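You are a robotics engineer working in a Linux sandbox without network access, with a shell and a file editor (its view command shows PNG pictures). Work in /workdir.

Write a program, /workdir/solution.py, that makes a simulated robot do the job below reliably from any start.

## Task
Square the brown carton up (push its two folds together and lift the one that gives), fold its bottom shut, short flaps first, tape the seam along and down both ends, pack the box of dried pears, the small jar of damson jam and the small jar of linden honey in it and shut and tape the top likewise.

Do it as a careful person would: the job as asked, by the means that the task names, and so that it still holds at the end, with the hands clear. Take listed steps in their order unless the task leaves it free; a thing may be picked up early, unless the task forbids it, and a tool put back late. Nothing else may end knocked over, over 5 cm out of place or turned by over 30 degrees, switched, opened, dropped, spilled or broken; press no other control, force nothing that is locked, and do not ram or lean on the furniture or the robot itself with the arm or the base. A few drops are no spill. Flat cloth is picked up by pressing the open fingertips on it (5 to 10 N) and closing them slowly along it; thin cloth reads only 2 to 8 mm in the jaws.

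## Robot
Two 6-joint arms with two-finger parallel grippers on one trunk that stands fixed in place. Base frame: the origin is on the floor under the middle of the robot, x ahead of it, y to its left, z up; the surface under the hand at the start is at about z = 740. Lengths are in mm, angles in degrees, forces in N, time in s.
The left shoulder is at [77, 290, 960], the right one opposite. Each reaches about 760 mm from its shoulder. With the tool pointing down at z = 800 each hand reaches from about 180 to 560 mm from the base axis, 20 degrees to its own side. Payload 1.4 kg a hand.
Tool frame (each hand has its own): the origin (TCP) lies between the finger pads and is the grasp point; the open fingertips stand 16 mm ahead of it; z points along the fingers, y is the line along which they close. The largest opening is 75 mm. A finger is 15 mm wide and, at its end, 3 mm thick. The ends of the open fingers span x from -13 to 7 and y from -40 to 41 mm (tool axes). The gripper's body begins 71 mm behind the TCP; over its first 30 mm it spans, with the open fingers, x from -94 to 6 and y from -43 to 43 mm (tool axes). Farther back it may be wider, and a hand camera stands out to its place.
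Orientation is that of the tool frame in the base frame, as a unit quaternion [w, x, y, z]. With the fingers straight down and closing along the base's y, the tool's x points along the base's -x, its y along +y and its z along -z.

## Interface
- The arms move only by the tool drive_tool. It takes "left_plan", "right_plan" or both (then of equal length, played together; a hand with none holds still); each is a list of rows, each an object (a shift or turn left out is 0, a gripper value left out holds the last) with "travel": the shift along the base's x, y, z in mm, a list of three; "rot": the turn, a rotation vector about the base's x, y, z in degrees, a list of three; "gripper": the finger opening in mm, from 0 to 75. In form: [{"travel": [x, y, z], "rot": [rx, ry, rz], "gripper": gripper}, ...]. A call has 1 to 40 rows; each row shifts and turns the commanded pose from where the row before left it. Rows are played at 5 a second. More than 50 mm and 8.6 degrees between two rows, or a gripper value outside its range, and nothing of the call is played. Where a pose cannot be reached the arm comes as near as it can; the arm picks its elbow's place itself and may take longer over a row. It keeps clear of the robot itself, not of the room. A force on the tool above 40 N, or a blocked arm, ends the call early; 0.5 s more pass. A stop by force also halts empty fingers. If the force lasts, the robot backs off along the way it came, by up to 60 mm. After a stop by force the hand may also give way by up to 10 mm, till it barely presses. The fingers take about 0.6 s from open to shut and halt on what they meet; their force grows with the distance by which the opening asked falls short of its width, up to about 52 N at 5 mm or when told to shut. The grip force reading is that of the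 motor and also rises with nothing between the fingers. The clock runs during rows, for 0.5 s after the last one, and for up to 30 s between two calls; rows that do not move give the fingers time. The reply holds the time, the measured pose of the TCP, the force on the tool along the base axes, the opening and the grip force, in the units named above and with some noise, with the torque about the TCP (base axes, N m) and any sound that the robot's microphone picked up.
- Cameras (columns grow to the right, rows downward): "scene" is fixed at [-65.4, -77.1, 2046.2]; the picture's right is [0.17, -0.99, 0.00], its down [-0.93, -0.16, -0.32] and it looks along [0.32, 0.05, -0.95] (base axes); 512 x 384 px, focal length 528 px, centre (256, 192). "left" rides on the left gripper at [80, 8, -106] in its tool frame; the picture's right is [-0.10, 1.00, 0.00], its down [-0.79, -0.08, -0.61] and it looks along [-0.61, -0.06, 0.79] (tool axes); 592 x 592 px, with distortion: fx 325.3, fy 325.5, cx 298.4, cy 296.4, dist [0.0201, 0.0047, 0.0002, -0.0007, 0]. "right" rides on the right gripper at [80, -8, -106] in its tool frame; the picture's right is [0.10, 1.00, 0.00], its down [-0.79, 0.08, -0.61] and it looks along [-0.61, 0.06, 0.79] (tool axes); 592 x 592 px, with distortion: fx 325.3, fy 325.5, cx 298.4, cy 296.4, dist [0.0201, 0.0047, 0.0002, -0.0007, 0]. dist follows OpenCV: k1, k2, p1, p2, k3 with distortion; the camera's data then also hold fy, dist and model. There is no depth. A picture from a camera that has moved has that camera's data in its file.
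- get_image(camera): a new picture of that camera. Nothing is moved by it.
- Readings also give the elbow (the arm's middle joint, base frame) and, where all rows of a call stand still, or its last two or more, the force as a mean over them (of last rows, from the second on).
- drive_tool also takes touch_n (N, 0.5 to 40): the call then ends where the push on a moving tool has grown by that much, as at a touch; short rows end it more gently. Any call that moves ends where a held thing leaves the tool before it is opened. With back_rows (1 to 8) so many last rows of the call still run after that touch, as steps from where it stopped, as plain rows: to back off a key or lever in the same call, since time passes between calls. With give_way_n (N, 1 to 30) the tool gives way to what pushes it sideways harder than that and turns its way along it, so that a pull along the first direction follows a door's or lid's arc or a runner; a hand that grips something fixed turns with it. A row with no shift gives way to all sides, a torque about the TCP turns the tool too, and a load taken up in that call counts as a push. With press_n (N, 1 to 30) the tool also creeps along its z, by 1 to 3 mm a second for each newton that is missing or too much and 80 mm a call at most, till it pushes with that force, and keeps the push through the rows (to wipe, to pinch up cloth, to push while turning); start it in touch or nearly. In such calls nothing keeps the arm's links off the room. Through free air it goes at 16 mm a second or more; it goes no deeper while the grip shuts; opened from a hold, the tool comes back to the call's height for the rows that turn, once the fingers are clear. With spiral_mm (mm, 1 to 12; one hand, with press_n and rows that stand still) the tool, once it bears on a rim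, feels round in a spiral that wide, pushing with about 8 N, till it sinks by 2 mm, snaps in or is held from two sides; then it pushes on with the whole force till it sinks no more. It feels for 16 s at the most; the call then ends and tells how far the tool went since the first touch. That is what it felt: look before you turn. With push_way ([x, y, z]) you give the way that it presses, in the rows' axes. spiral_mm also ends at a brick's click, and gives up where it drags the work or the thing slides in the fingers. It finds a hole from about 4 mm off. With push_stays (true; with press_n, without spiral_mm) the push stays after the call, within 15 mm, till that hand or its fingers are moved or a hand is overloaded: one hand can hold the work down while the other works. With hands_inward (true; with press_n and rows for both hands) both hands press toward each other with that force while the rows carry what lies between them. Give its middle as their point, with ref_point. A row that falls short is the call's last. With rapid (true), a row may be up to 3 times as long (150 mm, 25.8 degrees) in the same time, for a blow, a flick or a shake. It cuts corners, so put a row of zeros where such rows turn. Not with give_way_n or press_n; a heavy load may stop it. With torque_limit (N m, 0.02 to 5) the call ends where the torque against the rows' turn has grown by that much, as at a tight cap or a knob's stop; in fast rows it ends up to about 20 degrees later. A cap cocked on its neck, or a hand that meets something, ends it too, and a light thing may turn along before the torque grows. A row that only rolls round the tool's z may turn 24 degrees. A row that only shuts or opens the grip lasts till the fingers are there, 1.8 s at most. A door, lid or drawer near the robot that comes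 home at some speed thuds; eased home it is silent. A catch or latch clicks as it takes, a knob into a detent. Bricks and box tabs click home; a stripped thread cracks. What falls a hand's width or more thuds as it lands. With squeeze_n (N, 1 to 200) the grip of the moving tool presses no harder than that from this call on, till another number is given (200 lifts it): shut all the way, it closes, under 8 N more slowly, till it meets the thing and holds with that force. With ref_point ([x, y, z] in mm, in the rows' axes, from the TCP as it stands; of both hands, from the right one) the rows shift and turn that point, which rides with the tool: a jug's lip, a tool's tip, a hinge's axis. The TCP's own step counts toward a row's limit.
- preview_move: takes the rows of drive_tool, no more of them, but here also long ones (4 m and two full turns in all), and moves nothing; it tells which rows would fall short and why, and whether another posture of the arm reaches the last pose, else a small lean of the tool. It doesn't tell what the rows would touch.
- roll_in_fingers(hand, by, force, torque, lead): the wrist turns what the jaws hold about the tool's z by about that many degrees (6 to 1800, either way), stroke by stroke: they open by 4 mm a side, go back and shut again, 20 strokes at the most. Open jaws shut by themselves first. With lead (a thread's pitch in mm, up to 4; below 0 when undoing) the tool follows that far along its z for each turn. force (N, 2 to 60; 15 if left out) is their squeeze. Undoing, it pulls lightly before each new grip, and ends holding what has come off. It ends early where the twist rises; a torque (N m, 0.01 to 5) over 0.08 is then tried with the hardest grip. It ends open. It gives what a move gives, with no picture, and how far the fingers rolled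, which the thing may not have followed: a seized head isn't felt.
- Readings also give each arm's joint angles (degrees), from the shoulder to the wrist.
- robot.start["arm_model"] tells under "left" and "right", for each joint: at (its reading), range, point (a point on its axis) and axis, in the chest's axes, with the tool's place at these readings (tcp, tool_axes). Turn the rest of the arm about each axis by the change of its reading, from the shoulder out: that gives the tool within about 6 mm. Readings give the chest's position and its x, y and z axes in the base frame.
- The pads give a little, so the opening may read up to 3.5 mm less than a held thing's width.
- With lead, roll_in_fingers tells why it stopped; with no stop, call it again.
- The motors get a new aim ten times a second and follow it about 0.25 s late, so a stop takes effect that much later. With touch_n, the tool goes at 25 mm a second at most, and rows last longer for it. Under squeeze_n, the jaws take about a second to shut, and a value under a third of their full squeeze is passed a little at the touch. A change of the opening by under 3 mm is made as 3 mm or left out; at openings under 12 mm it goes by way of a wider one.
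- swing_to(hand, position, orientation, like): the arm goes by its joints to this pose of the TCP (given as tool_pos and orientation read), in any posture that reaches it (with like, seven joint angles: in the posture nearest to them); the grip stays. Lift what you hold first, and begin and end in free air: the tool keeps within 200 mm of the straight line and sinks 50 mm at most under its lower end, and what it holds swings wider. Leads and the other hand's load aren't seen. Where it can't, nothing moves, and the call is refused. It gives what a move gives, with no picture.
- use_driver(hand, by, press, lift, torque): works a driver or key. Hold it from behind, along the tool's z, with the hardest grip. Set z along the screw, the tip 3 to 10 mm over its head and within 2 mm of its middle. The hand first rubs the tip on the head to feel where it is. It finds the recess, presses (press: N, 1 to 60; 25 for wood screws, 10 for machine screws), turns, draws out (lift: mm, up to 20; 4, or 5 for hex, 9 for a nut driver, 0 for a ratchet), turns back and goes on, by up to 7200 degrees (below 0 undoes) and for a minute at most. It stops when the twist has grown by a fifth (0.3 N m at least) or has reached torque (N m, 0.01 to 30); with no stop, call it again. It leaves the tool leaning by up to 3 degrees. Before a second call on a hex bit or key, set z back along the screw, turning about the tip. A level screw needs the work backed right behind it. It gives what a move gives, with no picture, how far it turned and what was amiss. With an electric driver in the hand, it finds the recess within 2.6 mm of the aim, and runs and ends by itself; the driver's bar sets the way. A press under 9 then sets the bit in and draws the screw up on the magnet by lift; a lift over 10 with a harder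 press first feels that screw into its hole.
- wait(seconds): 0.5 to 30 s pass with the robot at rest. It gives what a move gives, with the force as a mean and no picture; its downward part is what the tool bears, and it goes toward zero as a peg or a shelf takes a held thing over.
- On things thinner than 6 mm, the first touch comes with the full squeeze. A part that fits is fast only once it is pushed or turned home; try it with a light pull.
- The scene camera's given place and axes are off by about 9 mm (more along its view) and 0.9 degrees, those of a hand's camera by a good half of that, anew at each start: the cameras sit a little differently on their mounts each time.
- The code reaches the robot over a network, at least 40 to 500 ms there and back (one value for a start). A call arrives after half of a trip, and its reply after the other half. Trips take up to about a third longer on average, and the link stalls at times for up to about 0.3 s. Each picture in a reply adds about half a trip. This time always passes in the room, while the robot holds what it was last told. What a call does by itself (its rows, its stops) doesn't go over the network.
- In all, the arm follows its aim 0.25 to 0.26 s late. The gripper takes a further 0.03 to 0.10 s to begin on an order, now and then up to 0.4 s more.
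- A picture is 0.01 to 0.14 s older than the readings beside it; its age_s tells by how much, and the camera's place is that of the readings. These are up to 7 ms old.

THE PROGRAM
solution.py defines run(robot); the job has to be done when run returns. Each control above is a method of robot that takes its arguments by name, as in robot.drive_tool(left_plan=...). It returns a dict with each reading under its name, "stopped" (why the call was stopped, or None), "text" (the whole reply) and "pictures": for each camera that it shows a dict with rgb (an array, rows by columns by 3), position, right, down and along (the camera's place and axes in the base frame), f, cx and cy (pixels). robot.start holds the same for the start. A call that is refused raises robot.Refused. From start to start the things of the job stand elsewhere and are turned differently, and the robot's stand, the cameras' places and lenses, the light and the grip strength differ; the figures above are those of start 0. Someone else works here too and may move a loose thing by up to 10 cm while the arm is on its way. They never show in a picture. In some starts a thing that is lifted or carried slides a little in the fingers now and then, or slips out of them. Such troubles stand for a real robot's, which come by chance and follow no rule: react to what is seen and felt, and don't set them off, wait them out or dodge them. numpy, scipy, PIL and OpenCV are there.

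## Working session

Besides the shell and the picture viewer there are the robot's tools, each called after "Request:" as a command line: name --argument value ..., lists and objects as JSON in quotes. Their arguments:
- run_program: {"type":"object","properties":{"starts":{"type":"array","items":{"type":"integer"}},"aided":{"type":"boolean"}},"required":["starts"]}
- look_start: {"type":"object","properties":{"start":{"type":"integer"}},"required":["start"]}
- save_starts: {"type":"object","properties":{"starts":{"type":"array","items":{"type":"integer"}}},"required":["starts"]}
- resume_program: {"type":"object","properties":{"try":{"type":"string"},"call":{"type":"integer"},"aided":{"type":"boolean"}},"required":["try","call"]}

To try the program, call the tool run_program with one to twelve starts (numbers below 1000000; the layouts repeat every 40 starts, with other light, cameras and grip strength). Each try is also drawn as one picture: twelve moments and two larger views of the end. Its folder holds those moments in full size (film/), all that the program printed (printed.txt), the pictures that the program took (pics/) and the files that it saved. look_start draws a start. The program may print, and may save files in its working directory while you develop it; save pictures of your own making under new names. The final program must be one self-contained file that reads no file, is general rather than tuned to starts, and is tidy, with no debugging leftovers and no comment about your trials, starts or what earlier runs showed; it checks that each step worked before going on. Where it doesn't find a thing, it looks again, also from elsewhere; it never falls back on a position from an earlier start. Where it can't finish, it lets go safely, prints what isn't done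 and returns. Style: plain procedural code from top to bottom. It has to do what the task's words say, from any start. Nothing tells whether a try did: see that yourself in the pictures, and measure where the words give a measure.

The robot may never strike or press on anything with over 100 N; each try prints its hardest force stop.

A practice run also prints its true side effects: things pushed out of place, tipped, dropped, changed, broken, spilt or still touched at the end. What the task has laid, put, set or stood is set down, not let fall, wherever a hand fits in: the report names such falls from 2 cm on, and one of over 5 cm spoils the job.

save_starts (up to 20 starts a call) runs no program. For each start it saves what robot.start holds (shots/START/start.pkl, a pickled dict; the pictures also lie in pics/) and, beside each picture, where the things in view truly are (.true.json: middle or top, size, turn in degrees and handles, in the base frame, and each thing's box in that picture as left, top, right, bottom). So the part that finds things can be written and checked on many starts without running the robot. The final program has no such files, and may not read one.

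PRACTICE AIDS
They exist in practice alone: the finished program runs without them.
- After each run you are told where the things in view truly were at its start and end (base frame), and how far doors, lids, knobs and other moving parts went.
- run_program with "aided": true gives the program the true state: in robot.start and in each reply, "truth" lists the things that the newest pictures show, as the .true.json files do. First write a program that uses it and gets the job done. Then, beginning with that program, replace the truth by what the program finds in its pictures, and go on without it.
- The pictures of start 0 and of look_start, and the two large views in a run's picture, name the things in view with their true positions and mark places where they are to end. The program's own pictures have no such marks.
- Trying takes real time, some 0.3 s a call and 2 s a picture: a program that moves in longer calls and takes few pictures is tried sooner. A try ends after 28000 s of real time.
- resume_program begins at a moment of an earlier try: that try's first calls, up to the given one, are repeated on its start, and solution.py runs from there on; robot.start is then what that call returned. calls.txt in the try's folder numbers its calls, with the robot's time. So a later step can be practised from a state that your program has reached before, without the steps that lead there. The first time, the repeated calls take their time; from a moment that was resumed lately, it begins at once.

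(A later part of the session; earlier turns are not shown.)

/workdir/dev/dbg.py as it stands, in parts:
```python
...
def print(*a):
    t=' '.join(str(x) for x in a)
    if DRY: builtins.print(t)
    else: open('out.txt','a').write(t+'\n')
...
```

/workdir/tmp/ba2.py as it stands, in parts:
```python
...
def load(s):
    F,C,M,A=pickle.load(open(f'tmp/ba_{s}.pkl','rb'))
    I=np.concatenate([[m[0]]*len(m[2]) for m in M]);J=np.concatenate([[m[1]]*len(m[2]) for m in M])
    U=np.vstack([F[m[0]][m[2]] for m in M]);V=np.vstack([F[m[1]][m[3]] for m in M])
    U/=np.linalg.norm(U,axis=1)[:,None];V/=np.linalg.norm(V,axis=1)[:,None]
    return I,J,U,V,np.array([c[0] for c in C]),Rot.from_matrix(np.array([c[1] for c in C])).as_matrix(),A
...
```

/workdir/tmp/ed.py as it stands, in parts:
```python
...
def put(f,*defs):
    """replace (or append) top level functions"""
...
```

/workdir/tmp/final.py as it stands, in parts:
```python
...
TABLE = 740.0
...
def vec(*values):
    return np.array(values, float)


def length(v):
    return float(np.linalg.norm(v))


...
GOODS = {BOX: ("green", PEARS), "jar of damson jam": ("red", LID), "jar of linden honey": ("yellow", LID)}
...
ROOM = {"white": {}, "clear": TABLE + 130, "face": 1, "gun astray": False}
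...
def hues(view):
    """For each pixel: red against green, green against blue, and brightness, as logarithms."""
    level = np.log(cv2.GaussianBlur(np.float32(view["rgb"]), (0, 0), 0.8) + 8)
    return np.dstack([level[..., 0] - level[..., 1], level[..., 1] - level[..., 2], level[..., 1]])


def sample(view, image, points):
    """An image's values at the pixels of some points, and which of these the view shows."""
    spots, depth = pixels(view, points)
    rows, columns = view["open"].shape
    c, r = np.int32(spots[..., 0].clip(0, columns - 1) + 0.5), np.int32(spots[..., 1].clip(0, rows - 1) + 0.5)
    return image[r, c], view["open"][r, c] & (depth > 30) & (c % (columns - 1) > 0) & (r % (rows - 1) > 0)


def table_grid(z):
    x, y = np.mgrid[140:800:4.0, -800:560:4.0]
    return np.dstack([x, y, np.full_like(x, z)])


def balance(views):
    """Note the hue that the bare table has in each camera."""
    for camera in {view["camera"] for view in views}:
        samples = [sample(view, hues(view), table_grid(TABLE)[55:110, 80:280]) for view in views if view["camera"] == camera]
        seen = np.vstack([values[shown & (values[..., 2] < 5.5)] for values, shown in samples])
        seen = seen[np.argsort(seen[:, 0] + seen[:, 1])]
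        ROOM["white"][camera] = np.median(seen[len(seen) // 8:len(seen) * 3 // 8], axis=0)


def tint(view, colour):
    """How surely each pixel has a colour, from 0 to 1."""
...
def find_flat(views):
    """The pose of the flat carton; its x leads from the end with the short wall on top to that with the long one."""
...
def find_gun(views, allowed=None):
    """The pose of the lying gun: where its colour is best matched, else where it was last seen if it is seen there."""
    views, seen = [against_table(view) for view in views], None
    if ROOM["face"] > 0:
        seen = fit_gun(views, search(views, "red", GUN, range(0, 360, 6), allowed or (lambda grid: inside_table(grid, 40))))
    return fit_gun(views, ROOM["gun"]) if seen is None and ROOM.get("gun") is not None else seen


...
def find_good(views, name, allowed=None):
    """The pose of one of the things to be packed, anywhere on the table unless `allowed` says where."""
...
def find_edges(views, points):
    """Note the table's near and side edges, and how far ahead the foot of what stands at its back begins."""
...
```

```bash
cd /workdir && sed -n 200,346p dev/c.py && cat tmp/t82.py && cat tmp/R.py && cat tmp/cache.py && ls tmp/sv
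```

```text
    return fit_gun(views, ROOM["gun"]) if seen is None and ROOM.get("gun") is not None else seen


def find_fallen_gun(views):
    """The pose of the gun that may lie on either side or on an edge; notes where its hub faces and where its parts are."""
    def match(pose, parts, hub_side):
        handle, roll, plate, *hubs = on_table(parts, pose)
        total = np.zeros(3)
        for view, (red, orange) in zip(views, images):
            behind = int((view["place"] - plate[0]) @ turn(UP, pose[2]) @ hub_side < 0)
            hub, tape, cover = outline(view, [hubs[behind]]), outline(view, [roll]), outline(view, [plate] * behind)
            for image, mask in ((red, hub | outline(view, [handle]) & ~tape), (orange, tape & ~hub)):
                total += np.array(cv2.mean(image, mask & ~cover)[:3]) * cv2.countNonZero(mask & ~cover)
        return total

    views, found = [against_table(view) for view in views], []
    images = [[standing_out(tint(view, colour), view["open"], size) for colour, size in (("red", 61), ("card", 121))] for view in views]
    grid = table_grid(TABLE)[::3, :180:3]
    grid = grid[grid[..., 0] < min(ROOM["back"] + 70, 720)][:, None]
    for roll, pitch in LIES:
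        R = turn(Y, pitch) @ turn(X, roll)
        parts = [(part - 29 * UP) @ R.T for part in (GUN[0], drum(55, 4, 54) + ROLL, PLATE, GUN[1], GUN[1] - 50 * UP,
                                                     block(range(-143, -30, 15), (-18,), (29,)), drum(46, 29, 29)[::10] + ROLL)]
        parts = [part - np.vstack(parts)[:, 2].min() * UP for part in parts]
        scores = np.zeros((36, len(grid)))
        for i, (view, pair), k in itertools.product(range(36), zip(views, images), (0, 1)):
            values, shown = sample(view, pair[k][..., 0], grid + parts[5 + k] @ turn(UP, -10 * i))
            scores[i] += (values * shown).sum(1)
        for i in np.argsort(-scores.max(1))[:3]:
            guess = vec(*grid[scores[i].argmax(), 0, :2], 10 * i)
            pose = climb(lambda x: match(x, parts[:5], R @ UP)[0], guess, (8, 8, 5), (1,))
            found.append((*match(pose, parts[:5], R @ UP), pose, (R @ UP, parts[1].mean(0), parts[5][2], np.vstack(parts))))
    dbg_gun(found)
    _, matched, area, pose, lie = max(found, key=lambda option: option[0])
    if matched < 0.55 * area + 2000:
        return None
    ROOM.update(lie=lie, face=round(lie[0][2]))
    return vec(*pose[:2], wrap(pose[2]))


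def find_good(views, name, allowed=None):
    """The pose of one of the things to be packed, anywhere on the table unless `allowed` says where."""
    colour, solids = GOODS[name]

    def anywhere(grid):
        on_gun = near(spot_of(ROOM["gun"], 30 * X), 80)(grid) | near(spot_of(ROOM["gun"], -90 * X), 80)(grid)
        return inside_table(grid, 0) & ~on_gun & (allowed(grid) if allowed else True)

    turns = range(0, 180, 10) if solids is PEARS else (0,)
    guess = search(views, colour, solids, turns, anywhere)
    pose, share = fit(views, colour, lambda x: on_table(solids, x), guess, (5, 5, 5 if solids is PEARS else 0))
    return pose if share > 0.42 else None


def find_edges(views, points):
    """Note the table's near and side edges, and how far ahead the foot of what stands at its back begins."""
    bare, grid = plan_view(views, "table", TABLE) > 0, table_grid(TABLE)
    first = max([0, *np.flatnonzero(bare[:70, 75:275].mean(1) < 0.12) + 1])
    ROOM["near"] = grid[first, 0, 0]
    beyond = grid[0, bare[first:].sum(0) < 8, 1]
    ROOM["left"], ROOM["right"] = min([*beyond[beyond > 250], 500.0]), max([*beyond[beyond < -450], -800.0])
    x, y, z = points.T
    tall = (x > 480) & (np.abs(y + 100) < 400) & (z > TABLE + 90) & (z < TABLE + 280)
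    ROOM["back"] = np.percentile((x - 0.65 * (z - TABLE))[tall], 10) if tall.sum() > 10 else 700.0


def find_lying(views, guess, corner):
    """The pose of the tube that lies on a long wall, and the angle between its walls."""
    views = [against_table(view) for view in views]
    fits = [fit(views, "card", lambda x: on_table(lying_solids(x[3]), x), (*guess, start), (8, 8, 3, 6)) for start in corner]
    x, share = max(fits, key=lambda found: found[1])
    dbg_fit('lying',x,share)
    return (x[:3], x[3]) if share > 0.8 else None


def standing_solids(flaps, upright, corner=90):
    """The carton on its shut bottom, or bottom up on the edges of its open top flaps."""
    return placed(carton_solids(corner, flaps, (90 * upright,) * 4), (54.2 if upright else 120.5) * UP, np.eye(3))


def find_standing(views, guess, flaps, upright):
    """The pose of the standing carton, from guesses of it and of its upper flaps' angles; packed goods hide some card."""
    def shape(x):
        return on_table(standing_solids(x[4:].clip(-40, 90), upright, x[3]), x)

    views, shear = [against_table(view) for view in views], 0 if upright else 4
    x, share = fit(views, "card", shape, (*guess, 90, *flaps), (12, 12, 5, shear, 0, 0, 0, 0))
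    x, share = fit(views, "card", shape, x, (0, 0, 0, 0, 10, 10, 10, 10))
    x, share = fit(views, "card", shape, x, (3, 3, 2, shear, 0, 0, 0, 0))
    dbg_fit('standing',x,share)
    return x[:3] if share > 0.85 - 0.08 * min(2, sum(("carried", name) in ROOM for name in GOODS)) else None


def find_tumbled(views, guess):
    """The pose of the carton with one end taped shut, and how many quarter turns toward the robot would set it upright."""
    def shape(x):
        return on_table([block((-103.5, 103.5), (-x[3] / 2, x[3] / 2), (0, 322 - x[3]))], x)

    x, share = fit([against_table(view) for view in views], "card", shape, (*guess, 161), (12, 12, 5, 12))
    dbg_fit('tumbled',x,share)
    if share < 0.85:
        return None
    if x[3] < 163:
        return x[:3], 2 if tape_seen(views, x, vec(0, 0, 175), Y).sum() > 4 else 0
    return x[:3], 1 if tape_seen(views, x, vec(0, -87, 73), UP).sum() > 4 else -1


def flap_angles(views, pose, hinge):
    """How far the right and the left long flap are folded in: the angles at which their rims lie on edges in the views."""
    angles = np.arange(-20, 93, 2)
    rim = np.vstack([block(range(-90, 91, 10), (2,), (70,)), block((-98, 98), (2,), range(30, 70, 8))])
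    rims = np.array([on_table([rim * (1, side, 1) @ turn(X, -side * angle) + (0, 70 * side, hinge) for angle in angles], pose) for side in (-1, 1)])
    score = 0
    for view in views:
        edges = cv2.dilate(np.hypot(*np.gradient(hues(view)[..., 2])), np.ones((3, 3)))
        values, shown = sample(view, ramp(edges, 0.015, 0.05), rims)
        score = score + np.where(shown, values, 0.3).mean(2)
    return angles[cv2.blur(score, (3, 1)).argmax(1)]


def find_held_gun(view, gun):
    """The foot and the axes of the gun in the right hand's axes, from a guess of them; None if it is not there."""
    arm = ARM["right"]

    def held(x):
        return vec(x[0], x[1], 0) + turn(UP, x[2]) @ gun[0], turn(UP, x[2]) @ gun[1]

    x, share = fit([view], "red", lambda x: placed(placed(GUN, *held(x)), arm["p"], arm["R"]), np.zeros(3), (4, 1, 1))
    return held(x) if share > 0.8 else None


def tape_seen(views, pose, middle, across):
    """For each of eight stretches of a seam, whether a view shows it more orange or shinier than the card on both sides."""
    points = on_table([middle + block(range(-88, 89, 25), (-45, -12, 12, 45), (0,)) @ [X, across, UP]], pose)[0].reshape(8, 4, 3)
    samples = [sample(view, hues(view) @ (3, 1, 2), points) for view in views]
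    return np.any([(warmth @ (-0.5, 0.5, 0.5, -0.5) > 0.27) & (warmth[:, 1:3].max(1) > warmth[:, ::3].max(1) + 0.15) & shown.all(1)
                   for warmth, shown in samples], axis=0)


def find_roller(before, after, point, axes):
    """How far beside and above a point the gun's roller has come into a view along the seam; None if it has not."""
    offsets = block((0,), range(-70, 71), range(-50, 51)).reshape(141, 101, 3) @ axes.T
    change, shown = sample(after, np.abs(hues(after) - hues(before))[..., :2].sum(2), point + offsets)
    stamp = np.full((71, 45), -0.5, np.float32)
    stamp[10:-10, 10:] = 1
    score = cv2.filter2D(np.float32(shown * (2 * ramp(change, 0.12, 0.3) - 1)), -1, stamp / stamp.clip(0).sum())[30:-30, 25:-25]
    return offsets[30:-30, 25:-25].reshape(-1, 3)[score.argmax()] if score.max() > 0.4 else None
from L import *
np.set_printoptions(precision=2)
for f in sorted(glob.glob('sv/*.pkl'),key=lambda f:int(f[3:-4])):
    V=pickle.load(open(f,'rb'));T=V[-1]['truth'];balance(V);o=[]
    c=(vec(*T['brown carton']['centre'])+T['back wall']['centre'])/2;P=c+block(range(-90,91,10),range(-90,91,10),(4,))
    for cam in ARM:
        s=[sample(v,hues(v),P) for v in V if v['camera']==cam];x=np.vstack([a[b] for a,b in s]);w=ROOM['white'][cam];d=x-w
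        o.append('w%5.2f%5.2f%4.1f card%5.2f%5.2f%5.1f p10 a%5.2f a+b%5.2f'%(*w,*np.median(d,0),np.percentile(d[:,0],10),np.percentile(d[:,0]+d[:,1],10)))
    print('%3s'%f[3:-4],*o,sep=' |')
# regression: R.py pattern [names]  -> errors of find_good on survey views and on pick views
from L import *
import L
SH=[];_f=L.fit
def f(*a):
    r=_f(*a);SH.append(r[1]);return r
L.fit=f
names=[n for n in GOODS if any(k in n for k in sys.argv[2:])] or list(GOODS)
for d in sorted(glob.glob(f'../runs/{sys.argv[1]}')):
    S=shots(d[8:])
    if len(S)<16 or S[0].get('by',['look_round'])[-1] not in('look_round','<listcomp>'): continue
    V=S[:16]
    for h in ARM: ARM[h].update(S[-1]['arm'][h])
    for v in V: v['place'],v['axes']=camera_pose(v)
    balance(V);find_edges(V,np.zeros((1,3)));ROOM['gun']=find_gun(V);o=[]
    for n in names:
        tr=lambda v:vec(*next(t for k,t in v['truth'].items() if k.endswith(n))['centre'])
        e=lambda p,v:('--' if p is None else '%d'%length((p-tr(v))[:2]))+'/%d'%(100*SH[-1])
        o+=[n[-5:],e(find_good(V,n),V[-1])]
        for v in S[16:]:
            if v['camera']=='left' and v.get('by',[''])[-1] in('pick','park') and length((v['arm']['left']['p']-tr(v))[:2])<70: o.append(e(find_good([v],n,near(tr(v),130)),v))
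    print(d[8:],*o,flush=True)
# cache the survey views of aided runs (calibrated) for quick colour work
from L import *
os.makedirs('sv',exist_ok=True)
for d in sorted(glob.glob('../runs/089_*')+glob.glob('../runs/098_*')+glob.glob('../runs/1??_*')):
    n=d.split('start')[1]
    if os.path.exists(f'sv/{n}.pkl') or not os.path.exists(d+'/shots.pkl'): continue
    S=pickle.load(open(d+'/shots.pkl','rb'))
    if len(S)<16 or S[0]['by'][-1] not in('look_round','<listcomp>') or not S[15]['truth']: continue
    V=S[:16]
    for v in V: v['rgb']=cv2.imdecode(v.pop('png'),1);v['open']=np.unpackbits(v['openp'])[:592*592].reshape(592,592)>0
    calibrate(V,matches(V))
    for v in V: v['place'],v['axes']=camera_pose(v)
    pickle.dump(V,open(f'sv/{n}.pkl','wb'))
10.pkl
12.pkl
13.pkl
14.pkl
15.pkl
16.pkl
17.pkl
18.pkl
19.pkl
2.pkl
20.pkl
21.pkl
22.pkl
23.pkl
27.pkl
28.pkl
29.pkl
3.pkl
30.pkl
31.pkl
32.pkl
33.pkl
34.pkl
35.pkl
37.pkl
38.pkl
39.pkl
44.pkl
45.pkl
6.pkl
7.pkl
81.pkl
9.pkl
```

```bash
cd /workdir/tmp && cat L.py && python3 t82.py && cat > t83.py <<'E'
from L import *
V=pickle.load(open(f'sv/{sys.argv[1]}.pkl','rb'))
im=np.vstack([np.hstack([cv2.resize(v['rgb'],(320,320),interpolation=cv2.INTER_AREA) for v in V[i:i+4]]) for i in range(0,16,4)])
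cv2.imwrite('m.png',im[...,::-1])
E
python3 t83.py 29
```

```text
# load dev modules for offline work:  from L import *
import os,glob,pickle,json,sys,time
for _f in 'abcdefgh':
    if os.path.exists(f'/workdir/dev/{_f}.py'): exec(compile(open(f'/workdir/dev/{_f}.py').read(),f'/workdir/dev/{_f}.py','exec'))
np.set_printoptions(precision=1,suppress=True,linewidth=170)
def shots(run):
    S=pickle.load(open(glob.glob(f'/workdir/runs/{run}')[0]+'/shots.pkl','rb'))
    for d in S:
        d['rgb']=cv2.imdecode(d.pop('png'),1);h,w=d['rgb'].shape[:2];d['open']=np.unpackbits(d['openp'])[:h*w].reshape(h,w)>0;d['maps']={}
    return S
def draw(view,solids,col=(0,255,0),im=None):
    im=view['rgb'][:,:,::-1].copy() if im is None else im
    for s in solids:
        p,d=pixels(view,s)
        if d.min()>10: cv2.polylines(im,[cv2.convexHull(np.int32(p*16))],True,col,1,cv2.LINE_AA,4)
    return im
def grid(ims,cols,scale=1,out='/workdir/tmp/m.png'):
    ims=[cv2.resize(i if i.ndim==3 else cv2.cvtColor(i,8),None,fx=scale,fy=scale,interpolation=cv2.INTER_AREA if scale<1 else cv2.INTER_CUBIC) for i in ims]
    h=max(i.shape[0] for i in ims);w=max(i.shape[1] for i in ims)
    ims=[np.pad(i,((0,h-i.shape[0]),(0,w-i.shape[1]),(0,0))) for i in ims];ims+=[ims[0]*0]*(-len(ims)%cols)
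    cv2.imwrite(out,np.vstack([np.hstack(ims[i:i+cols]) for i in range(0,len(ims),cols)]))
def text(im,t): im=np.ascontiguousarray(im);cv2.putText(im,str(t),(4,22),0,0.7,(0,255,255),2);return im
def surveyed(run):
    S=shots(run);ARM.update(S[min(13,len(S)-1)]['arm']);V=S[:12]
    for v in V: v['place'],v['axes']=camera_pose(v)
    return V,S[11]['truth']
def layout(s):
    T={}
    for c in('scene','left','right'):
        for t in json.load(open(f'/workdir/shots/{s}/pics/000_{c}.true.json'))['things']: T[t['name'].replace('brown carton ','')]=t
    return T
def surveyed(run,k=16):
    S=shots(run);ARM.update(S[min(k,len(S)-1)]['arm']);V=S[:16]
    L=pickle.load(open(glob.glob(f'/workdir/runs/{run}')[0]+'/log.pkl','rb'));ARM.update(L[-1][3])
    for v in V: v['place'],v['axes']=camera_pose(v)
    balance(V);return V,S
def room(run):
    f=sorted(glob.glob(f'/workdir/runs/{run}/mark_*'),key=os.path.getmtime)[-1];g,kw,n=pickle.load(open(f,'rb'));ROOM.update(g['ROOM']);ARM.update(g['ARM']);return kw
def true_standing(T):
    a,b=vec(*T['brown carton']['centre']),vec(*T['back wall']['centre']);c=(a+b)/2;up=c[2]<830;k='top' if up else 'bottom'
    yaw=wrap(T['brown carton']['yaw']+70,180)-70;W=turn(UP,yaw)
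    fl=[0]*4
    for n in('front','right','back','left'):
        t=T.get(f'{n} {k} flap')
        if t:
            s,m,_=W.T@(vec(*t['centre'])-c);i=(2 if m>0 else 0) if n in('front','back') else (1 if s>0 else 3);fl[i]=t['now']
    return vec(c[0],c[1],yaw),(bearing(b-a)-yaw)%180,vec(*fl),up
  2 |w 0.01 0.11 5.1 card 0.17 0.19 -0.4 p10 a 0.16 a+b 0.34 |w 0.02 0.09 5.2 card 0.17 0.19 -0.4 p10 a 0.16 a+b 0.34
  3 |w 0.08 0.13 5.1 card 0.17 0.19 -0.4 p10 a 0.16 a+b 0.34 |w 0.08 0.13 5.0 card 0.17 0.18 -0.4 p10 a 0.16 a+b 0.33
  6 |w 0.02 0.10 5.1 card 0.16 0.19 -0.6 p10 a 0.15 a+b 0.33 |w 0.07 0.15 5.1 card 0.17 0.19 -0.5 p10 a 0.16 a+b 0.33
  7 |w 0.06 0.14 5.2 card 0.18 0.19 -0.5 p10 a 0.17 a+b 0.35 |w 0.10 0.15 5.1 card 0.18 0.20 -0.5 p10 a 0.17 a+b 0.35
  9 |w 0.08 0.18 5.3 card 0.16 0.20 -0.2 p10 a 0.15 a+b 0.34 |w 0.05 0.16 5.4 card 0.15 0.20 -0.2 p10 a 0.13 a+b 0.32
 10 |w 0.06 0.20 5.2 card 0.17 0.20 -0.3 p10 a 0.16 a+b 0.33 |w 0.06 0.17 5.3 card 0.16 0.20 -0.3 p10 a 0.15 a+b 0.32
 12 |w-0.04 0.08 5.2 card 0.16 0.18 -0.4 p10 a 0.16 a+b 0.33 |w-0.00 0.09 5.1 card 0.16 0.18 -0.4 p10 a 0.15 a+b 0.33
 13 |w 0.03 0.11 5.4 card 0.16 0.20 -0.5 p10 a 0.15 a+b 0.34 |w 0.00 0.10 5.4 card 0.16 0.20 -0.5 p10 a 0.15 a+b 0.35
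 14 |w 0.03 0.13 5.3 card 0.17 0.20 -0.5 p10 a 0.15 a+b 0.33 |w 0.05 0.14 5.3 card 0.17 0.20 -0.4 p10 a 0.16 a+b 0.35
 15 |w 0.06 0.15 5.0 card 0.17 0.18 -0.5 p10 a 0.15 a+b 0.31 |w 0.07 0.15 5.0 card 0.16 0.17 -0.4 p10 a 0.15 a+b 0.32
 16 |w 0.02 0.08 5.4 card 0.17 0.20 -0.5 p10 a 0.16 a+b 0.35 |w 0.03 0.08 5.3 card 0.17 0.20 -0.5 p10 a 0.17 a+b 0.36
 17 |w 0.03 0.15 5.2 card 0.17 0.19 -0.4 p10 a 0.16 a+b 0.34 |w 0.10 0.19 5.1 card 0.17 0.19 -0.4 p10 a 0.16 a+b 0.35
 18 |w 0.04 0.12 5.4 card 0.17 0.19 -0.5 p10 a 0.16 a+b 0.34 |w 0.06 0.13 5.3 card 0.17 0.20 -0.5 p10 a 0.16 a+b 0.35
 19 |w 0.08 0.16 5.2 card 0.17 0.20 -0.5 p10 a 0.16 a+b 0.35 |w 0.11 0.17 5.2 card 0.17 0.20 -0.4 p10 a 0.16 a+b 0.35
 20 |w 0.08 0.17 5.1 card 0.19 0.20 -0.6 p10 a 0.18 a+b 0.37 |w 0.10 0.16 5.1 card 0.19 0.20 -0.5 p10 a 0.18 a+b 0.37
 21 |w 0.05 0.12 5.3 card 0.18 0.19 -0.6 p10 a 0.17 a+b 0.34 |w 0.04 0.10 5.2 card 0.18 0.19 -0.5 p10 a 0.16 a+b 0.34
 22 |w-0.02 0.08 5.2 card 0.17 0.19 -0.5 p10 a 0.16 a+b 0.33 |w-0.03 0.09 5.3 card 0.17 0.19 -0.5 p10 a 0.16 a+b 0.34
 23 |w 0.08 0.18 5.3 card 0.16 0.21 -0.3 p10 a 0.15 a+b 0.35 |w 0.08 0.19 5.3 card 0.16 0.21 -0.3 p10 a 0.15 a+b 0.36
 27 |w 0.08 0.18 5.3 card 0.17 0.21 -0.3 p10 a 0.16 a+b 0.36 |w 0.08 0.15 5.4 card 0.17 0.21 -0.4 p10 a 0.16 a+b 0.36
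 28 |w 0.05 0.18 5.3 card 0.18 0.21 -0.5 p10 a 0.17 a+b 0.36 |w 0.06 0.17 5.3 card 0.18 0.21 -0.5 p10 a 0.17 a+b 0.37
 29 |w 0.06 0.11 5.3 card 0.16 0.17 -0.4 p10 a 0.14 a+b 0.29 |w 0.03 0.24 5.2 card 0.15 0.04 -0.2 p10 a 0.14 a+b 0.15
 30 |w 0.06 0.12 5.0 card 0.17 0.19 -0.5 p10 a 0.17 a+b 0.34 |w 0.03 0.09 5.3 card 0.17 0.19 -0.5 p10 a 0.16 a+b 0.34
 31 |w 0.11 0.19 5.2 card 0.17 0.19 -0.4 p10 a 0.16 a+b 0.34 |w 0.07 0.15 5.2 card 0.18 0.19 -0.5 p10 a 0.17 a+b 0.35
 32 |w 0.06 0.14 5.3 card 0.17 0.19 -0.5 p10 a 0.16 a+b 0.35 |w 0.08 0.15 5.2 card 0.17 0.20 -0.5 p10 a 0.16 a+b 0.35
 33 |w 0.10 0.13 5.2 card 0.17 0.21 -0.1 p10 a 0.16 a+b 0.36 |w 0.07 0.13 5.2 card 0.17 0.21 -0.1 p10 a 0.16 a+b 0.35
 34 |w 0.08 0.15 5.1 card 0.19 0.20 -0.5 p10 a 0.18 a+b 0.37 |w 0.09 0.16 5.1 card 0.18 0.19 -0.4 p10 a 0.17 a+b 0.34
 35 |w 0.14 0.17 5.2 card 0.17 0.19 -0.4 p10 a 0.16 a+b 0.34 |w 0.02 0.09 5.1 card 0.17 0.19 -0.4 p10 a 0.16 a+b 0.34
 37 |w 0.05 0.11 5.3 card 0.16 0.19 -0.4 p10 a 0.16 a+b 0.34 |w 0.03 0.10 5.2 card 0.16 0.19 -0.4 p10 a 0.16 a+b 0.34
 38 |w 0.03 0.09 5.2 card 0.17 0.18 -0.4 p10 a 0.15 a+b 0.32 |w 0.03 0.11 5.1 card 0.17 0.19 -0.4 p10 a 0.16 a+b 0.34
 39 |w 0.04 0.10 5.0 card 0.18 0.18 -0.5 p10 a 0.17 a+b 0.34 |w 0.05 0.12 5.2 card 0.18 0.19 -0.5 p10 a 0.17 a+b 0.34
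 44 |w 0.02 0.11 5.4 card 0.18 0.21 -0.5 p10 a 0.17 a+b 0.36 |w 0.06 0.15 5.4 card 0.18 0.21 -0.4 p10 a 0.17 a+b 0.36
 45 |w 0.09 0.20 5.3 card 0.17 0.20 -0.5 p10 a 0.16 a+b 0.35 |w 0.09 0.20 5.3 card 0.17 0.21 -0.5 p10 a 0.16 a+b 0.36
 81 |w 0.10 0.20 5.2 card 0.17 0.20 -0.5 p10 a 0.16 a+b 0.35 |w 0.11 0.22 5.2 card 0.17 0.20 -0.4 p10 a 0.16 a+b 0.35
```

View /workdir/tmp/m.png

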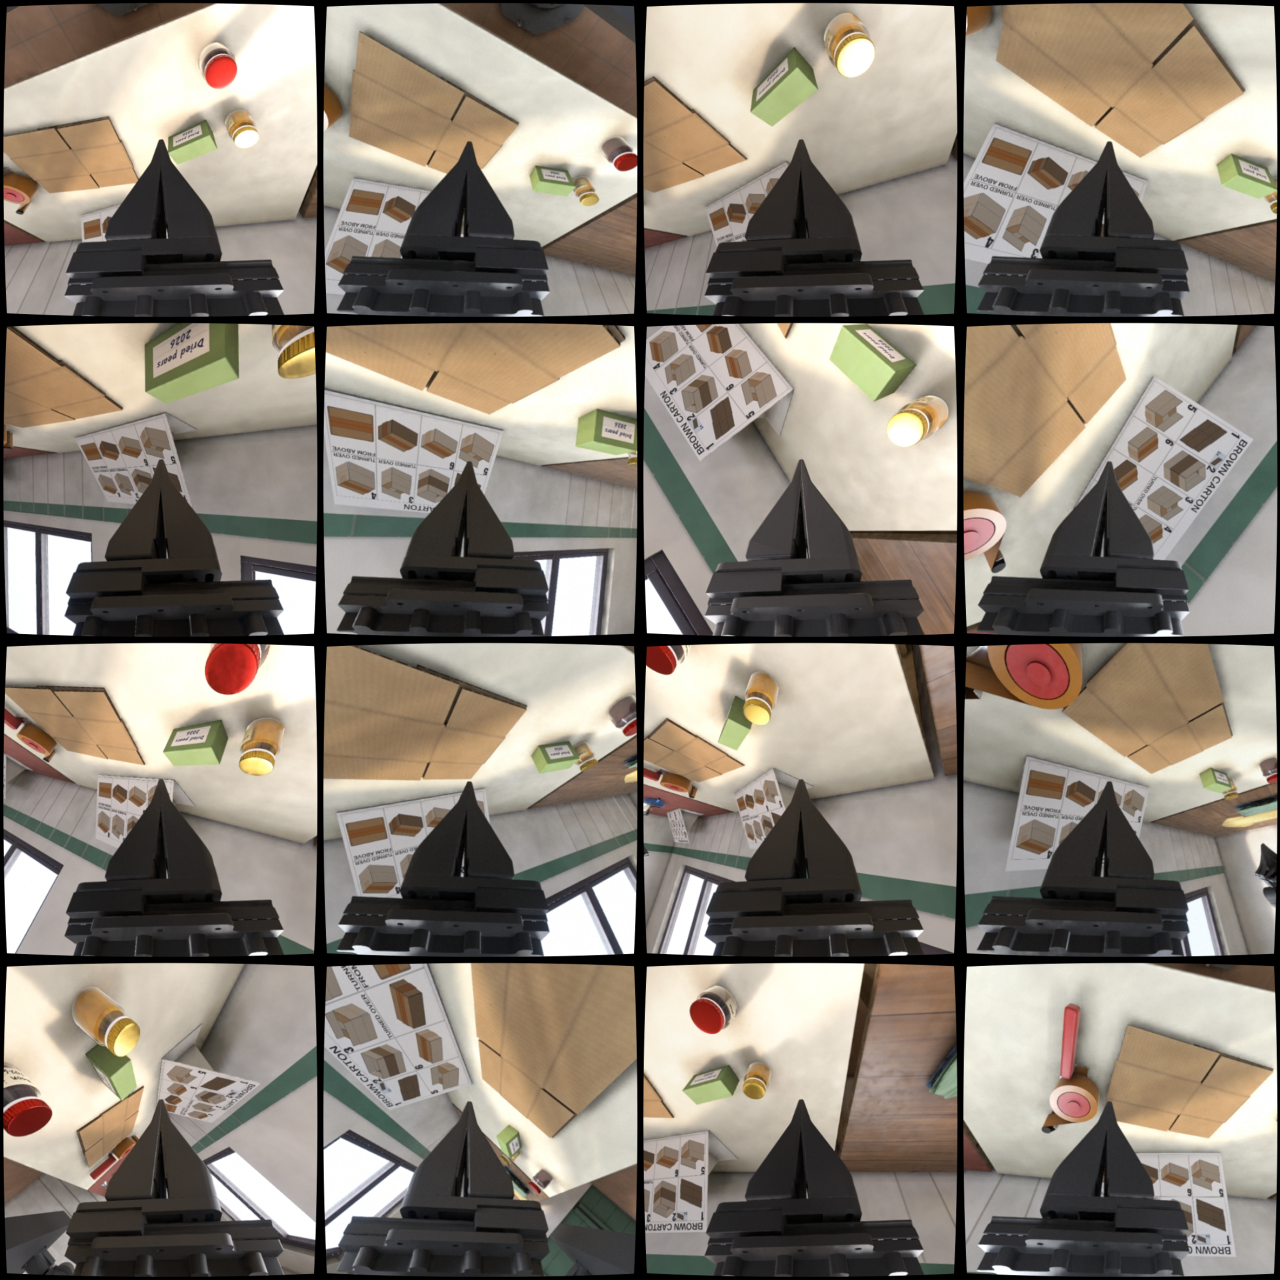

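```bash
cd /workdir/tmp && grep -n "balance" ../dev/*.py && cat ed.py && python3 - <<'E'
from ed import *
put('c','''def balance(views):
    """Note the hue of the bare table in each camera: the commonest one that comes with the card's, a known step browner."""
    for camera in {view["camera"] for view in views}:
        samples = [sample(view, hues(view), table_grid(TABLE)[55:110, 80:280]) for view in views if view["camera"] == camera]
        seen = np.vstack([values[shown & (values[..., 2] < 5.5)] for values, shown in samples])
        counts = cv2.GaussianBlur(np.histogram2d(seen[:, 0], seen[:, 1], 100, [(-0.3, 0.7)] * 2)[0], (0, 0), 1.5)
        pairs = counts[:-17, :-19] * (counts[17:, 19:] + 1)
        hue = vec(*np.unravel_index(pairs.argmax(), pairs.shape)) / 100 - 0.295
        ROOM["white"][camera] = np.median(seen[np.hypot(*(seen[:, :2] - hue).T) < 0.06], axis=0)
''')
E
python3 t82.py
```

```text
../dev/c.py:41:def balance(views):
../dev/d.py:176:        balance(views)
import sys
def sub(f,*pairs):
    p='/workdir/dev/'+f+'.py';s=open(p).read()
    for a,b in zip(pairs[::2],pairs[1::2]):
        if s.count(a)!=1: print('!!',f,s.count(a),'x',a[:70]);continue
        s=s.replace(a,b)
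    open(p,'w').write(s)
def put(f,*defs):
    """replace (or append) top level functions"""
    import re
    p='/workdir/dev/'+f+'.py';s=open(p).read()
    for d in defs:
        d=d.strip('\n')+'\n';name=re.match(r'def (\w+)',d).group(1)
        m=re.search(r'^def %s\(.*?(?=^\n\n\S|\Z)'%name,s,re.S|re.M)
        s=s[:m.start()]+d+s[m.end():] if m else s.rstrip('\n')+'\n\n\n'+d
    open(p,'w').write(s)
def cut(f,*names):
    import re
    p='/workdir/dev/'+f+'.py';s=open(p).read()
    for name in names:
        s,n=re.subn(r'^def %s\(.*?(^\n\n(?=\S)|\Z)'%name,'',s,1,re.S|re.M)
        if not n: print('!! no',name)
    open(p,'w').write(s)
  2 |w 0.01 0.12 5.0 card 0.17 0.19 -0.4 p10 a 0.16 a+b 0.34 |w 0.02 0.10 5.1 card 0.17 0.19 -0.4 p10 a 0.16 a+b 0.33
  3 |w 0.08 0.14 5.1 card 0.17 0.18 -0.4 p10 a 0.16 a+b 0.32 |w 0.08 0.14 5.0 card 0.17 0.18 -0.4 p10 a 0.16 a+b 0.33
  6 |w 0.02 0.11 5.0 card 0.16 0.19 -0.6 p10 a 0.15 a+b 0.33 |w 0.07 0.15 5.1 card 0.16 0.19 -0.5 p10 a 0.16 a+b 0.33
  7 |w 0.06 0.14 5.2 card 0.18 0.19 -0.5 p10 a 0.17 a+b 0.35 |w 0.10 0.15 5.1 card 0.18 0.20 -0.4 p10 a 0.17 a+b 0.35
  9 |w 0.08 0.18 5.2 card 0.15 0.20 -0.2 p10 a 0.15 a+b 0.33 |w 0.05 0.16 5.4 card 0.15 0.20 -0.2 p10 a 0.13 a+b 0.32
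 10 |w 0.06 0.20 5.2 card 0.17 0.20 -0.3 p10 a 0.15 a+b 0.32 |w 0.06 0.17 5.3 card 0.17 0.20 -0.3 p10 a 0.15 a+b 0.32
 12 |w-0.04 0.08 5.2 card 0.16 0.18 -0.4 p10 a 0.16 a+b 0.33 |w-0.01 0.08 5.1 card 0.17 0.18 -0.4 p10 a 0.16 a+b 0.33
 13 |w 0.04 0.11 5.4 card 0.16 0.20 -0.5 p10 a 0.15 a+b 0.34 |w 0.00 0.10 5.4 card 0.16 0.20 -0.5 p10 a 0.15 a+b 0.35
 14 |w 0.03 0.13 5.3 card 0.16 0.20 -0.4 p10 a 0.15 a+b 0.33 |w 0.05 0.14 5.3 card 0.17 0.20 -0.4 p10 a 0.16 a+b 0.35
 15 |w 0.06 0.15 5.0 card 0.17 0.18 -0.5 p10 a 0.15 a+b 0.31 |w 0.07 0.15 5.0 card 0.17 0.18 -0.5 p10 a 0.16 a+b 0.33
 16 |w 0.03 0.09 5.4 card 0.17 0.19 -0.5 p10 a 0.16 a+b 0.34 |w 0.03 0.08 5.3 card 0.17 0.20 -0.5 p10 a 0.16 a+b 0.35
 17 |w 0.03 0.15 5.2 card 0.17 0.19 -0.4 p10 a 0.16 a+b 0.34 |w 0.10 0.19 5.1 card 0.17 0.19 -0.4 p10 a 0.17 a+b 0.35
 18 |w 0.05 0.12 5.4 card 0.16 0.19 -0.5 p10 a 0.15 a+b 0.33 |w 0.06 0.13 5.3 card 0.17 0.20 -0.5 p10 a 0.16 a+b 0.35
 19 |w 0.08 0.16 5.2 card 0.17 0.19 -0.5 p10 a 0.16 a+b 0.34 |w 0.11 0.18 5.2 card 0.17 0.20 -0.4 p10 a 0.16 a+b 0.35
 20 |w 0.08 0.17 5.1 card 0.19 0.20 -0.5 p10 a 0.18 a+b 0.36 |w 0.10 0.16 5.1 card 0.19 0.20 -0.5 p10 a 0.18 a+b 0.37
 21 |w 0.05 0.12 5.3 card 0.18 0.19 -0.5 p10 a 0.16 a+b 0.34 |w 0.04 0.10 5.2 card 0.18 0.20 -0.5 p10 a 0.17 a+b 0.35
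 22 |w-0.02 0.08 5.1 card 0.17 0.19 -0.5 p10 a 0.16 a+b 0.33 |w-0.03 0.09 5.2 card 0.17 0.19 -0.5 p10 a 0.16 a+b 0.34
 23 |w 0.08 0.18 5.3 card 0.16 0.21 -0.3 p10 a 0.15 a+b 0.35 |w 0.07 0.18 5.3 card 0.16 0.22 -0.3 p10 a 0.15 a+b 0.36
 27 |w 0.08 0.18 5.2 card 0.16 0.21 -0.3 p10 a 0.16 a+b 0.35 |w 0.08 0.16 5.3 card 0.17 0.21 -0.4 p10 a 0.16 a+b 0.36
 28 |w 0.05 0.18 5.3 card 0.18 0.21 -0.5 p10 a 0.17 a+b 0.36 |w 0.06 0.17 5.3 card 0.18 0.21 -0.4 p10 a 0.17 a+b 0.37
 29 |w 0.05 0.09 5.3 card 0.17 0.20 -0.4 p10 a 0.15 a+b 0.32 |w 0.02 0.07 5.3 card 0.17 0.20 -0.4 p10 a 0.15 a+b 0.33
 30 |w 0.06 0.12 5.0 card 0.17 0.19 -0.5 p10 a 0.17 a+b 0.34 |w 0.03 0.09 5.3 card 0.17 0.19 -0.5 p10 a 0.16 a+b 0.34
 31 |w 0.11 0.19 5.1 card 0.17 0.18 -0.4 p10 a 0.16 a+b 0.34 |w 0.07 0.15 5.2 card 0.18 0.19 -0.4 p10 a 0.17 a+b 0.35
 32 |w 0.06 0.14 5.3 card 0.17 0.19 -0.5 p10 a 0.16 a+b 0.34 |w 0.08 0.15 5.2 card 0.17 0.20 -0.5 p10 a 0.16 a+b 0.35
 33 |w 0.10 0.14 5.2 card 0.17 0.21 -0.2 p10 a 0.16 a+b 0.35 |w 0.07 0.13 5.2 card 0.17 0.21 -0.1 p10 a 0.16 a+b 0.35
 34 |w 0.08 0.15 5.1 card 0.18 0.20 -0.5 p10 a 0.18 a+b 0.36 |w 0.08 0.16 5.1 card 0.18 0.19 -0.5 p10 a 0.17 a+b 0.35
 35 |w 0.14 0.17 5.2 card 0.17 0.19 -0.4 p10 a 0.16 a+b 0.33 |w 0.03 0.09 5.1 card 0.17 0.19 -0.4 p10 a 0.15 a+b 0.33
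 37 |w 0.05 0.11 5.3 card 0.16 0.19 -0.4 p10 a 0.15 a+b 0.33 |w 0.03 0.10 5.2 card 0.16 0.19 -0.4 p10 a 0.15 a+b 0.34
 38 |w 0.03 0.10 5.2 card 0.16 0.18 -0.4 p10 a 0.15 a+b 0.32 |w 0.03 0.11 5.1 card 0.17 0.19 -0.4 p10 a 0.16 a+b 0.34
 39 |w 0.04 0.10 5.0 card 0.17 0.18 -0.4 p10 a 0.17 a+b 0.34 |w 0.06 0.12 5.1 card 0.18 0.19 -0.4 p10 a 0.17 a+b 0.34
 44 |w 0.02 0.12 5.4 card 0.18 0.21 -0.5 p10 a 0.17 a+b 0.36 |w 0.06 0.15 5.4 card 0.18 0.22 -0.4 p10 a 0.17 a+b 0.36
 45 |w 0.09 0.20 5.3 card 0.16 0.20 -0.4 p10 a 0.16 a+b 0.35 |w 0.09 0.20 5.3 card 0.17 0.20 -0.4 p10 a 0.16 a+b 0.35
 81 |w 0.10 0.20 5.2 card 0.17 0.20 -0.5 p10 a 0.16 a+b 0.35 |w 0.11 0.22 5.2 card 0.17 0.20 -0.4 p10 a 0.16 a+b 0.35
```

```bash
cd /workdir/tmp && sed -n 120,260p ../dev/d.py && cat > t84.py <<'E'
from L import *
import L
from multiprocessing import Pool
SH=[];_f=L.fit
def f(*a):
    r=_f(*a);SH.append(r[1]);return r
L.fit=f
def one(f):
    V=pickle.load(open(f,'rb'));T=V[-1]['truth'];balance(V)
    find_edges(V,np.zeros((1,3)));ROOM['gun']=None;ROOM['gun']=find_gun(V);o=['%3s'%f[3:-4],ROOM['near'],ROOM['left'],ROOM['right'],'gun %.2f'%SH[-1]]
    p=find_flat(V);c=(vec(*T['brown carton']['centre'])+T['back wall']['centre'])/2
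    o+=['flat',None if p is None else '%d'%length((p-c)[:2]),'%.2f'%SH[-1]]
    for n in GOODS:
        tr=vec(*next(t for k,t in T.items() if k.endswith(n))['centre']);p=find_good(V,n)
        o+=[n[-5:],('--' if p is None else '%d'%length((p-tr)[:2]))+'/%d'%(100*SH[-1])]
    return o
with Pool(6) as P:
    for o in P.map(one,sorted(glob.glob('sv/*.pkl'),key=lambda f:int(f[3:-4]))): print(*o)
E
nproc; time python3 t84.py
```

```text
def hand_room(hand, w, but=None):
    """The least gap between the low parts of a hand at a waypoint and the loose things, of which the gun is the lowest."""
    pivots, axes, _ = links(hand, joints(hand, w))
    points = np.vstack(placed(gripper_solids(w["grip"] or 0) + [BOOM, MOTOR, (MOTOR[::2] + MOTOR[1::2]) / 2], w["p"], w["R"])
                       + placed([WRIST], pivots[4], frame(SIDE[hand] * axes[4], axes[3])))
    discs, height = points * vec(1, 1, 0) + 4 * UP, points[:, 2] - TABLE
    return min(room_round(discs[height < 66], but), room_round(discs[height < 80], but, "gun"))


def touch_table(robot, views):
    """Put both hands' fingertips lightly on bare spots of the table; gives the joint angles there."""
    bare = cv2.erode(np.uint8(plan_view(views, "table", TABLE) > 0), np.ones((13, 13), np.uint8)) > 0
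    goals, touches = {}, {}
    for hand, s in SIDE.items():
        spots = sorted(table_grid(TABLE)[::4, ::4][bare[::4, ::4]], key=lambda p: length(p - vec(400, 200 * s, TABLE)))
        options = ([at(p, tool(bearing(outward(hand, p)), 90), 0)] for p in spots if p[1] * s > 60 and inside_table(p, 25))
        goals[hand] = first_fit(hand, (option for option in options if hand_room(hand, option[0]) > 20))[0]
    travel(robot, TABLE + 130, **{hand: moved(w, 20 * UP, 0) for hand, w in goals.items()})
    for depth in (0, 5, 10, 15, 20):
        if len(touches) < 2:
            go(robot, **{hand: moved(w, -depth * UP, push=-HEAVE) for hand, w in goals.items() if hand not in touches}, speed=30)
            pause(robot, 0.5)
            touches.update({hand: arm["q"] - arm["zero"] for hand, arm in ARM.items() if where(hand)[2] > TABLE - depth - 1})
    go(robot, **{hand: moved(w, 20 * UP) for hand, w in goals.items()})
    rest(robot, *ARM)
    return list(touches.items())


def find_all(views, points):
    find_edges(views, points)
    ROOM["gun"], ROOM["flat"] = find_gun(views), find_flat(views)
    if ROOM["gun"] is None or ROOM["flat"] is None:
        return False
    ROOM.update({name: find_good(views, name) for name in GOODS})
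    return all(ROOM[name] is not None for name in GOODS)


def recalibrate(robot, views, pairs, touches=()):
    points = calibrate(views, pairs, touches)
    if points is None:
        set_errors(np.zeros(30))
    pause(robot, 0.5)
    for hand, arm in ARM.items():
        arm["goal"] = at(where(hand), arm["R"])
    for view in views:
        view["place"], view["axes"] = camera_pose(view)
    return points is not None and find_all(views, points)


def survey(robot):
    """Learn the arms' errors, and find the table, the carton, the things to be packed and the tape gun."""
    views = []
    for swerve in (0, -15, 15):
        views = views[-16:] + look_round(robot, swerve)
        balance(views)
        pairs = matches(views)
        if recalibrate(robot, views, pairs) and recalibrate(robot, views, pairs, touch_table(robot, views)):
            ROOM["home"] = ROOM["gun"]
            ROOM["work"] = min(max(415, ROOM["near"] + 85), ROOM["back"] - 142)
            return
    raise Trouble("the carton, the tape gun or a thing to be packed was not found")


# ---------------------------------------------------------------- picking and putting

def seek_gun(robot):
    """Look for the gun where it was laid; if it is not there, or was not laid down, see from several sides how it lies."""
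    seen = None if ROOM["gun astray"] else find_gun(look(robot, spot_of(ROOM["gun"]), 380, 55, ("right",)))
    for targets in (((440, -230), (590, -330), (600, -520), (480, -680), (380, -470)),
                    ((350, -650), (620, -660), (700, -430), (600, -150), (400, -330))):
        if seen is None:
            ROOM["gun astray"] = True
            seen = find_fallen_gun([look(robot, vec(x, y, TABLE), 440, 52, ("right",), height=TABLE + 260)[0] for x, y in targets])
    if seen is None:
        raise Trouble("the tape gun was not found again")
    ROOM["gun"], ROOM["gun astray"] = seen, False


def seek(robot, name):
    """Look for a thing that is not where it was, first round that place and then all over the table."""
    if name == "gun":
        seek_gun(robot)
        return
    seen = find_good(look(robot, spot_of(ROOM[name]), 380, 55, ("left",)), name)
    for target in (vec(400, 200, TABLE), vec(550, 50, TABLE), vec(330, -50, TABLE), vec(550, -400, TABLE)):
        if seen is None:
            seen = find_good(look(robot, target, 420, 43), name)
    if seen is None:
        raise Trouble("the %s was not found again" % name)
    ROOM[name] = seen


def backed(w, distance, grip=None):
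    return moved(w, -distance * w["R"] @ UP, grip)


def grasp_at(pose, point, R, pad, opening=75):
    """A grasp that puts the tool's point `pad` on a point of a thing; the waypoint's spot is the thing's foot."""
    return at(spot_of(pose), R, opening, spot=pad + R.T @ (spot_of(pose) - spot_of(pose, point)))


def carried(grasp, pose, goal, lift=0, grip=None):
    """The waypoint that puts a thing, taken at a pose with this grasp, at another pose."""
    return at(spot_of(goal, lift * UP), turn(UP, goal[2] - pose[2]) @ grasp["R"], grip, spot=grasp["spot"])


def choose_grasp(hand, name, grasps, spare=0):
    """The first grasp that the hand can reach clear of other things, or None."""
    for w in grasps:
        way_in = w, backed(w, 60, w["grip"])
        if margin(hand, *way_in, moved(w, 25 * UP)) > 5 + spare and min(hand_room(hand, step, name) for step in way_in) > 3 + spare:
            return w
    return None


def pick(robot, name, grasps):
    """Take hold of a thing after a last look at it; gives the grasp, or None if none is within reach."""
    hand, width, weight, squeeze = ("right", 21, 3.8, 200) if name == "gun" else ("left", 44, 1.3, 25 if GOODS[name][1] is LID else 12)
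    for _ in range(7):
        planned = choose_grasp(hand, name, grasps(ROOM[name]))
        if planned is None:
            return None
        travel(robot, ROOM["clear"], **{hand: backed(planned, 60, 75)})
        views, close = [take(robot, hand)], near(ROOM[name], 130)
        seen = find_gun(views, close) if name == "gun" else find_good(views, name, close)
        if seen is None:
            seek(robot, name)
            continue
        ROOM[name] = seen
        w = min(grasps(seen), key=lambda w: length(turn_between(w["R"], planned["R"])) + length(w["p"] - planned["p"]), default=None)
        if w is None or length(w["p"] - planned["p"]) > 12 or length(turn_between(w["R"], planned["R"])) > 8:
            continue
        go(robot, **{hand: backed(w, 30, w["grip"])}, speed=80, exact=True)
        go(robot, **{hand: w}, speed=50, exact=True)
        if abs(grip(robot, hand, 0, squeeze) - width) < 5:
            ARM[hand].update(load=(weight, w["spot"]), taken=w)
            ROOM["held"], ROOM["gun astray"] = (w["spot"], w["R"].T @ turn(UP, seen[2])), name == "gun"
            dbg_pick(name)
            return w
2
  2 140.0 412.0 -800.0 gun 0.90 flat 0 0.98 pears 3/72 n jam 1/95 honey 3/75
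  3 140.0 500.0 -800.0 gun 0.92 flat 3 0.98 pears 1/88 n jam 3/90 honey 3/77
  6 140.0 500.0 -800.0 gun 0.87 flat 3 0.95 pears 2/80 n jam 6/80 honey 3/86
  7 140.0 368.0 -800.0 gun 0.84 flat 7 0.94 pears 4/72 n jam 5/87 honey 4/84
  9 140.0 364.0 -800.0 gun 0.93 flat 4 0.94 pears 2/83 n jam 3/92 honey 0/58
 10 292.0 464.0 -800.0 gun 0.89 flat 4 0.97 pears 5/92 n jam 4/95 honey 3/76
 12 240.0 500.0 -740.0 gun 0.89 flat 4 0.95 pears 5/89 n jam 3/93 honey 4/75
 13 292.0 464.0 -796.0 gun 0.86 flat 5 0.96 pears 6/85 n jam 4/94 honey 4/73
 14 292.0 412.0 -800.0 gun 0.90 flat 2 0.96 pears 5/87 n jam 2/88 honey 2/89
 15 292.0 460.0 -788.0 gun 0.85 flat 0 0.96 pears 3/76 n jam 2/90 honey 4/84
 16 344.0 316.0 -800.0 gun 0.85 flat 7 0.96 pears 1/67 n jam 1/88 honey 4/62
 17 140.0 472.0 -764.0 gun 0.88 flat 2 0.96 pears 3/86 n jam 1/92 honey 2/90
 18 292.0 416.0 -800.0 gun 0.90 flat 8 0.96 pears 5/77 n jam 5/88 honey 3/80
 19 140.0 436.0 -800.0 gun 0.91 flat 7 0.96 pears 7/68 n jam 5/93 honey 6/84
 20 140.0 412.0 -800.0 gun 0.87 flat 3 0.96 pears 5/85 n jam 5/86 honey 3/71
 21 140.0 416.0 -800.0 gun 0.91 flat 5 0.98 pears 8/91 n jam 5/94 honey 4/79
 22 140.0 468.0 -792.0 gun 0.89 flat 6 0.96 pears 7/63 n jam 4/94 honey 4/84
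 23 140.0 468.0 -792.0 gun 0.87 flat 3 0.97 pears 5/78 n jam 3/86 honey 3/89
 27 140.0 464.0 -780.0 gun 0.90 flat 6 0.97 pears 3/84 n jam 3/90 honey 1/92
 28 140.0 412.0 -800.0 gun 0.87 flat 2 0.97 pears 5/70 n jam 3/93 honey 4/83
 29 140.0 472.0 -800.0 gun 0.87 flat 4 0.97 pears 4/71 n jam 3/94 honey 2/58
 30 140.0 472.0 -780.0 gun 0.88 flat 3 0.96 pears 2/78 n jam 3/91 honey 2/88
 31 140.0 500.0 -800.0 gun 0.89 flat 3 0.99 pears 3/64 n jam 1/95 honey 0/74
 32 292.0 364.0 -800.0 gun 0.90 flat 7 0.96 pears 6/63 n jam 3/90 honey 3/86
 33 292.0 416.0 -800.0 gun 0.88 flat 5 0.98 pears 3/90 n jam 3/94 honey 4/79
 34 240.0 416.0 -800.0 gun 0.87 flat 4 0.96 pears 4/77 n jam 3/93 honey 3/86
 35 140.0 500.0 -732.0 gun 0.90 flat 5 0.97 pears 5/84 n jam 4/93 honey 3/90
 37 140.0 416.0 -800.0 gun 0.89 flat 5 0.97 pears 4/71 n jam 4/93 honey 5/92
 38 140.0 412.0 -800.0 gun 0.86 flat 4 0.97 pears 3/80 n jam 3/94 honey 3/88
 39 140.0 500.0 -800.0 gun 0.91 flat 4 0.96 pears 4/88 n jam 2/91 honey 3/80
 44 344.0 360.0 -800.0 gun 0.84 flat 4 0.95 pears 5/54 n jam 5/79 honey 0/66
 45 140.0 500.0 -800.0 gun 0.87 flat 4 0.97 pears 5/89 n jam 3/89 honey 3/81
 81 292.0 412.0 -800.0 gun 0.88 flat 5 0.97 pears 8/58 n jam 7/77 honey 5/70
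real	0m58.858s
user	1m53.546s
sys	0m2.515s
```

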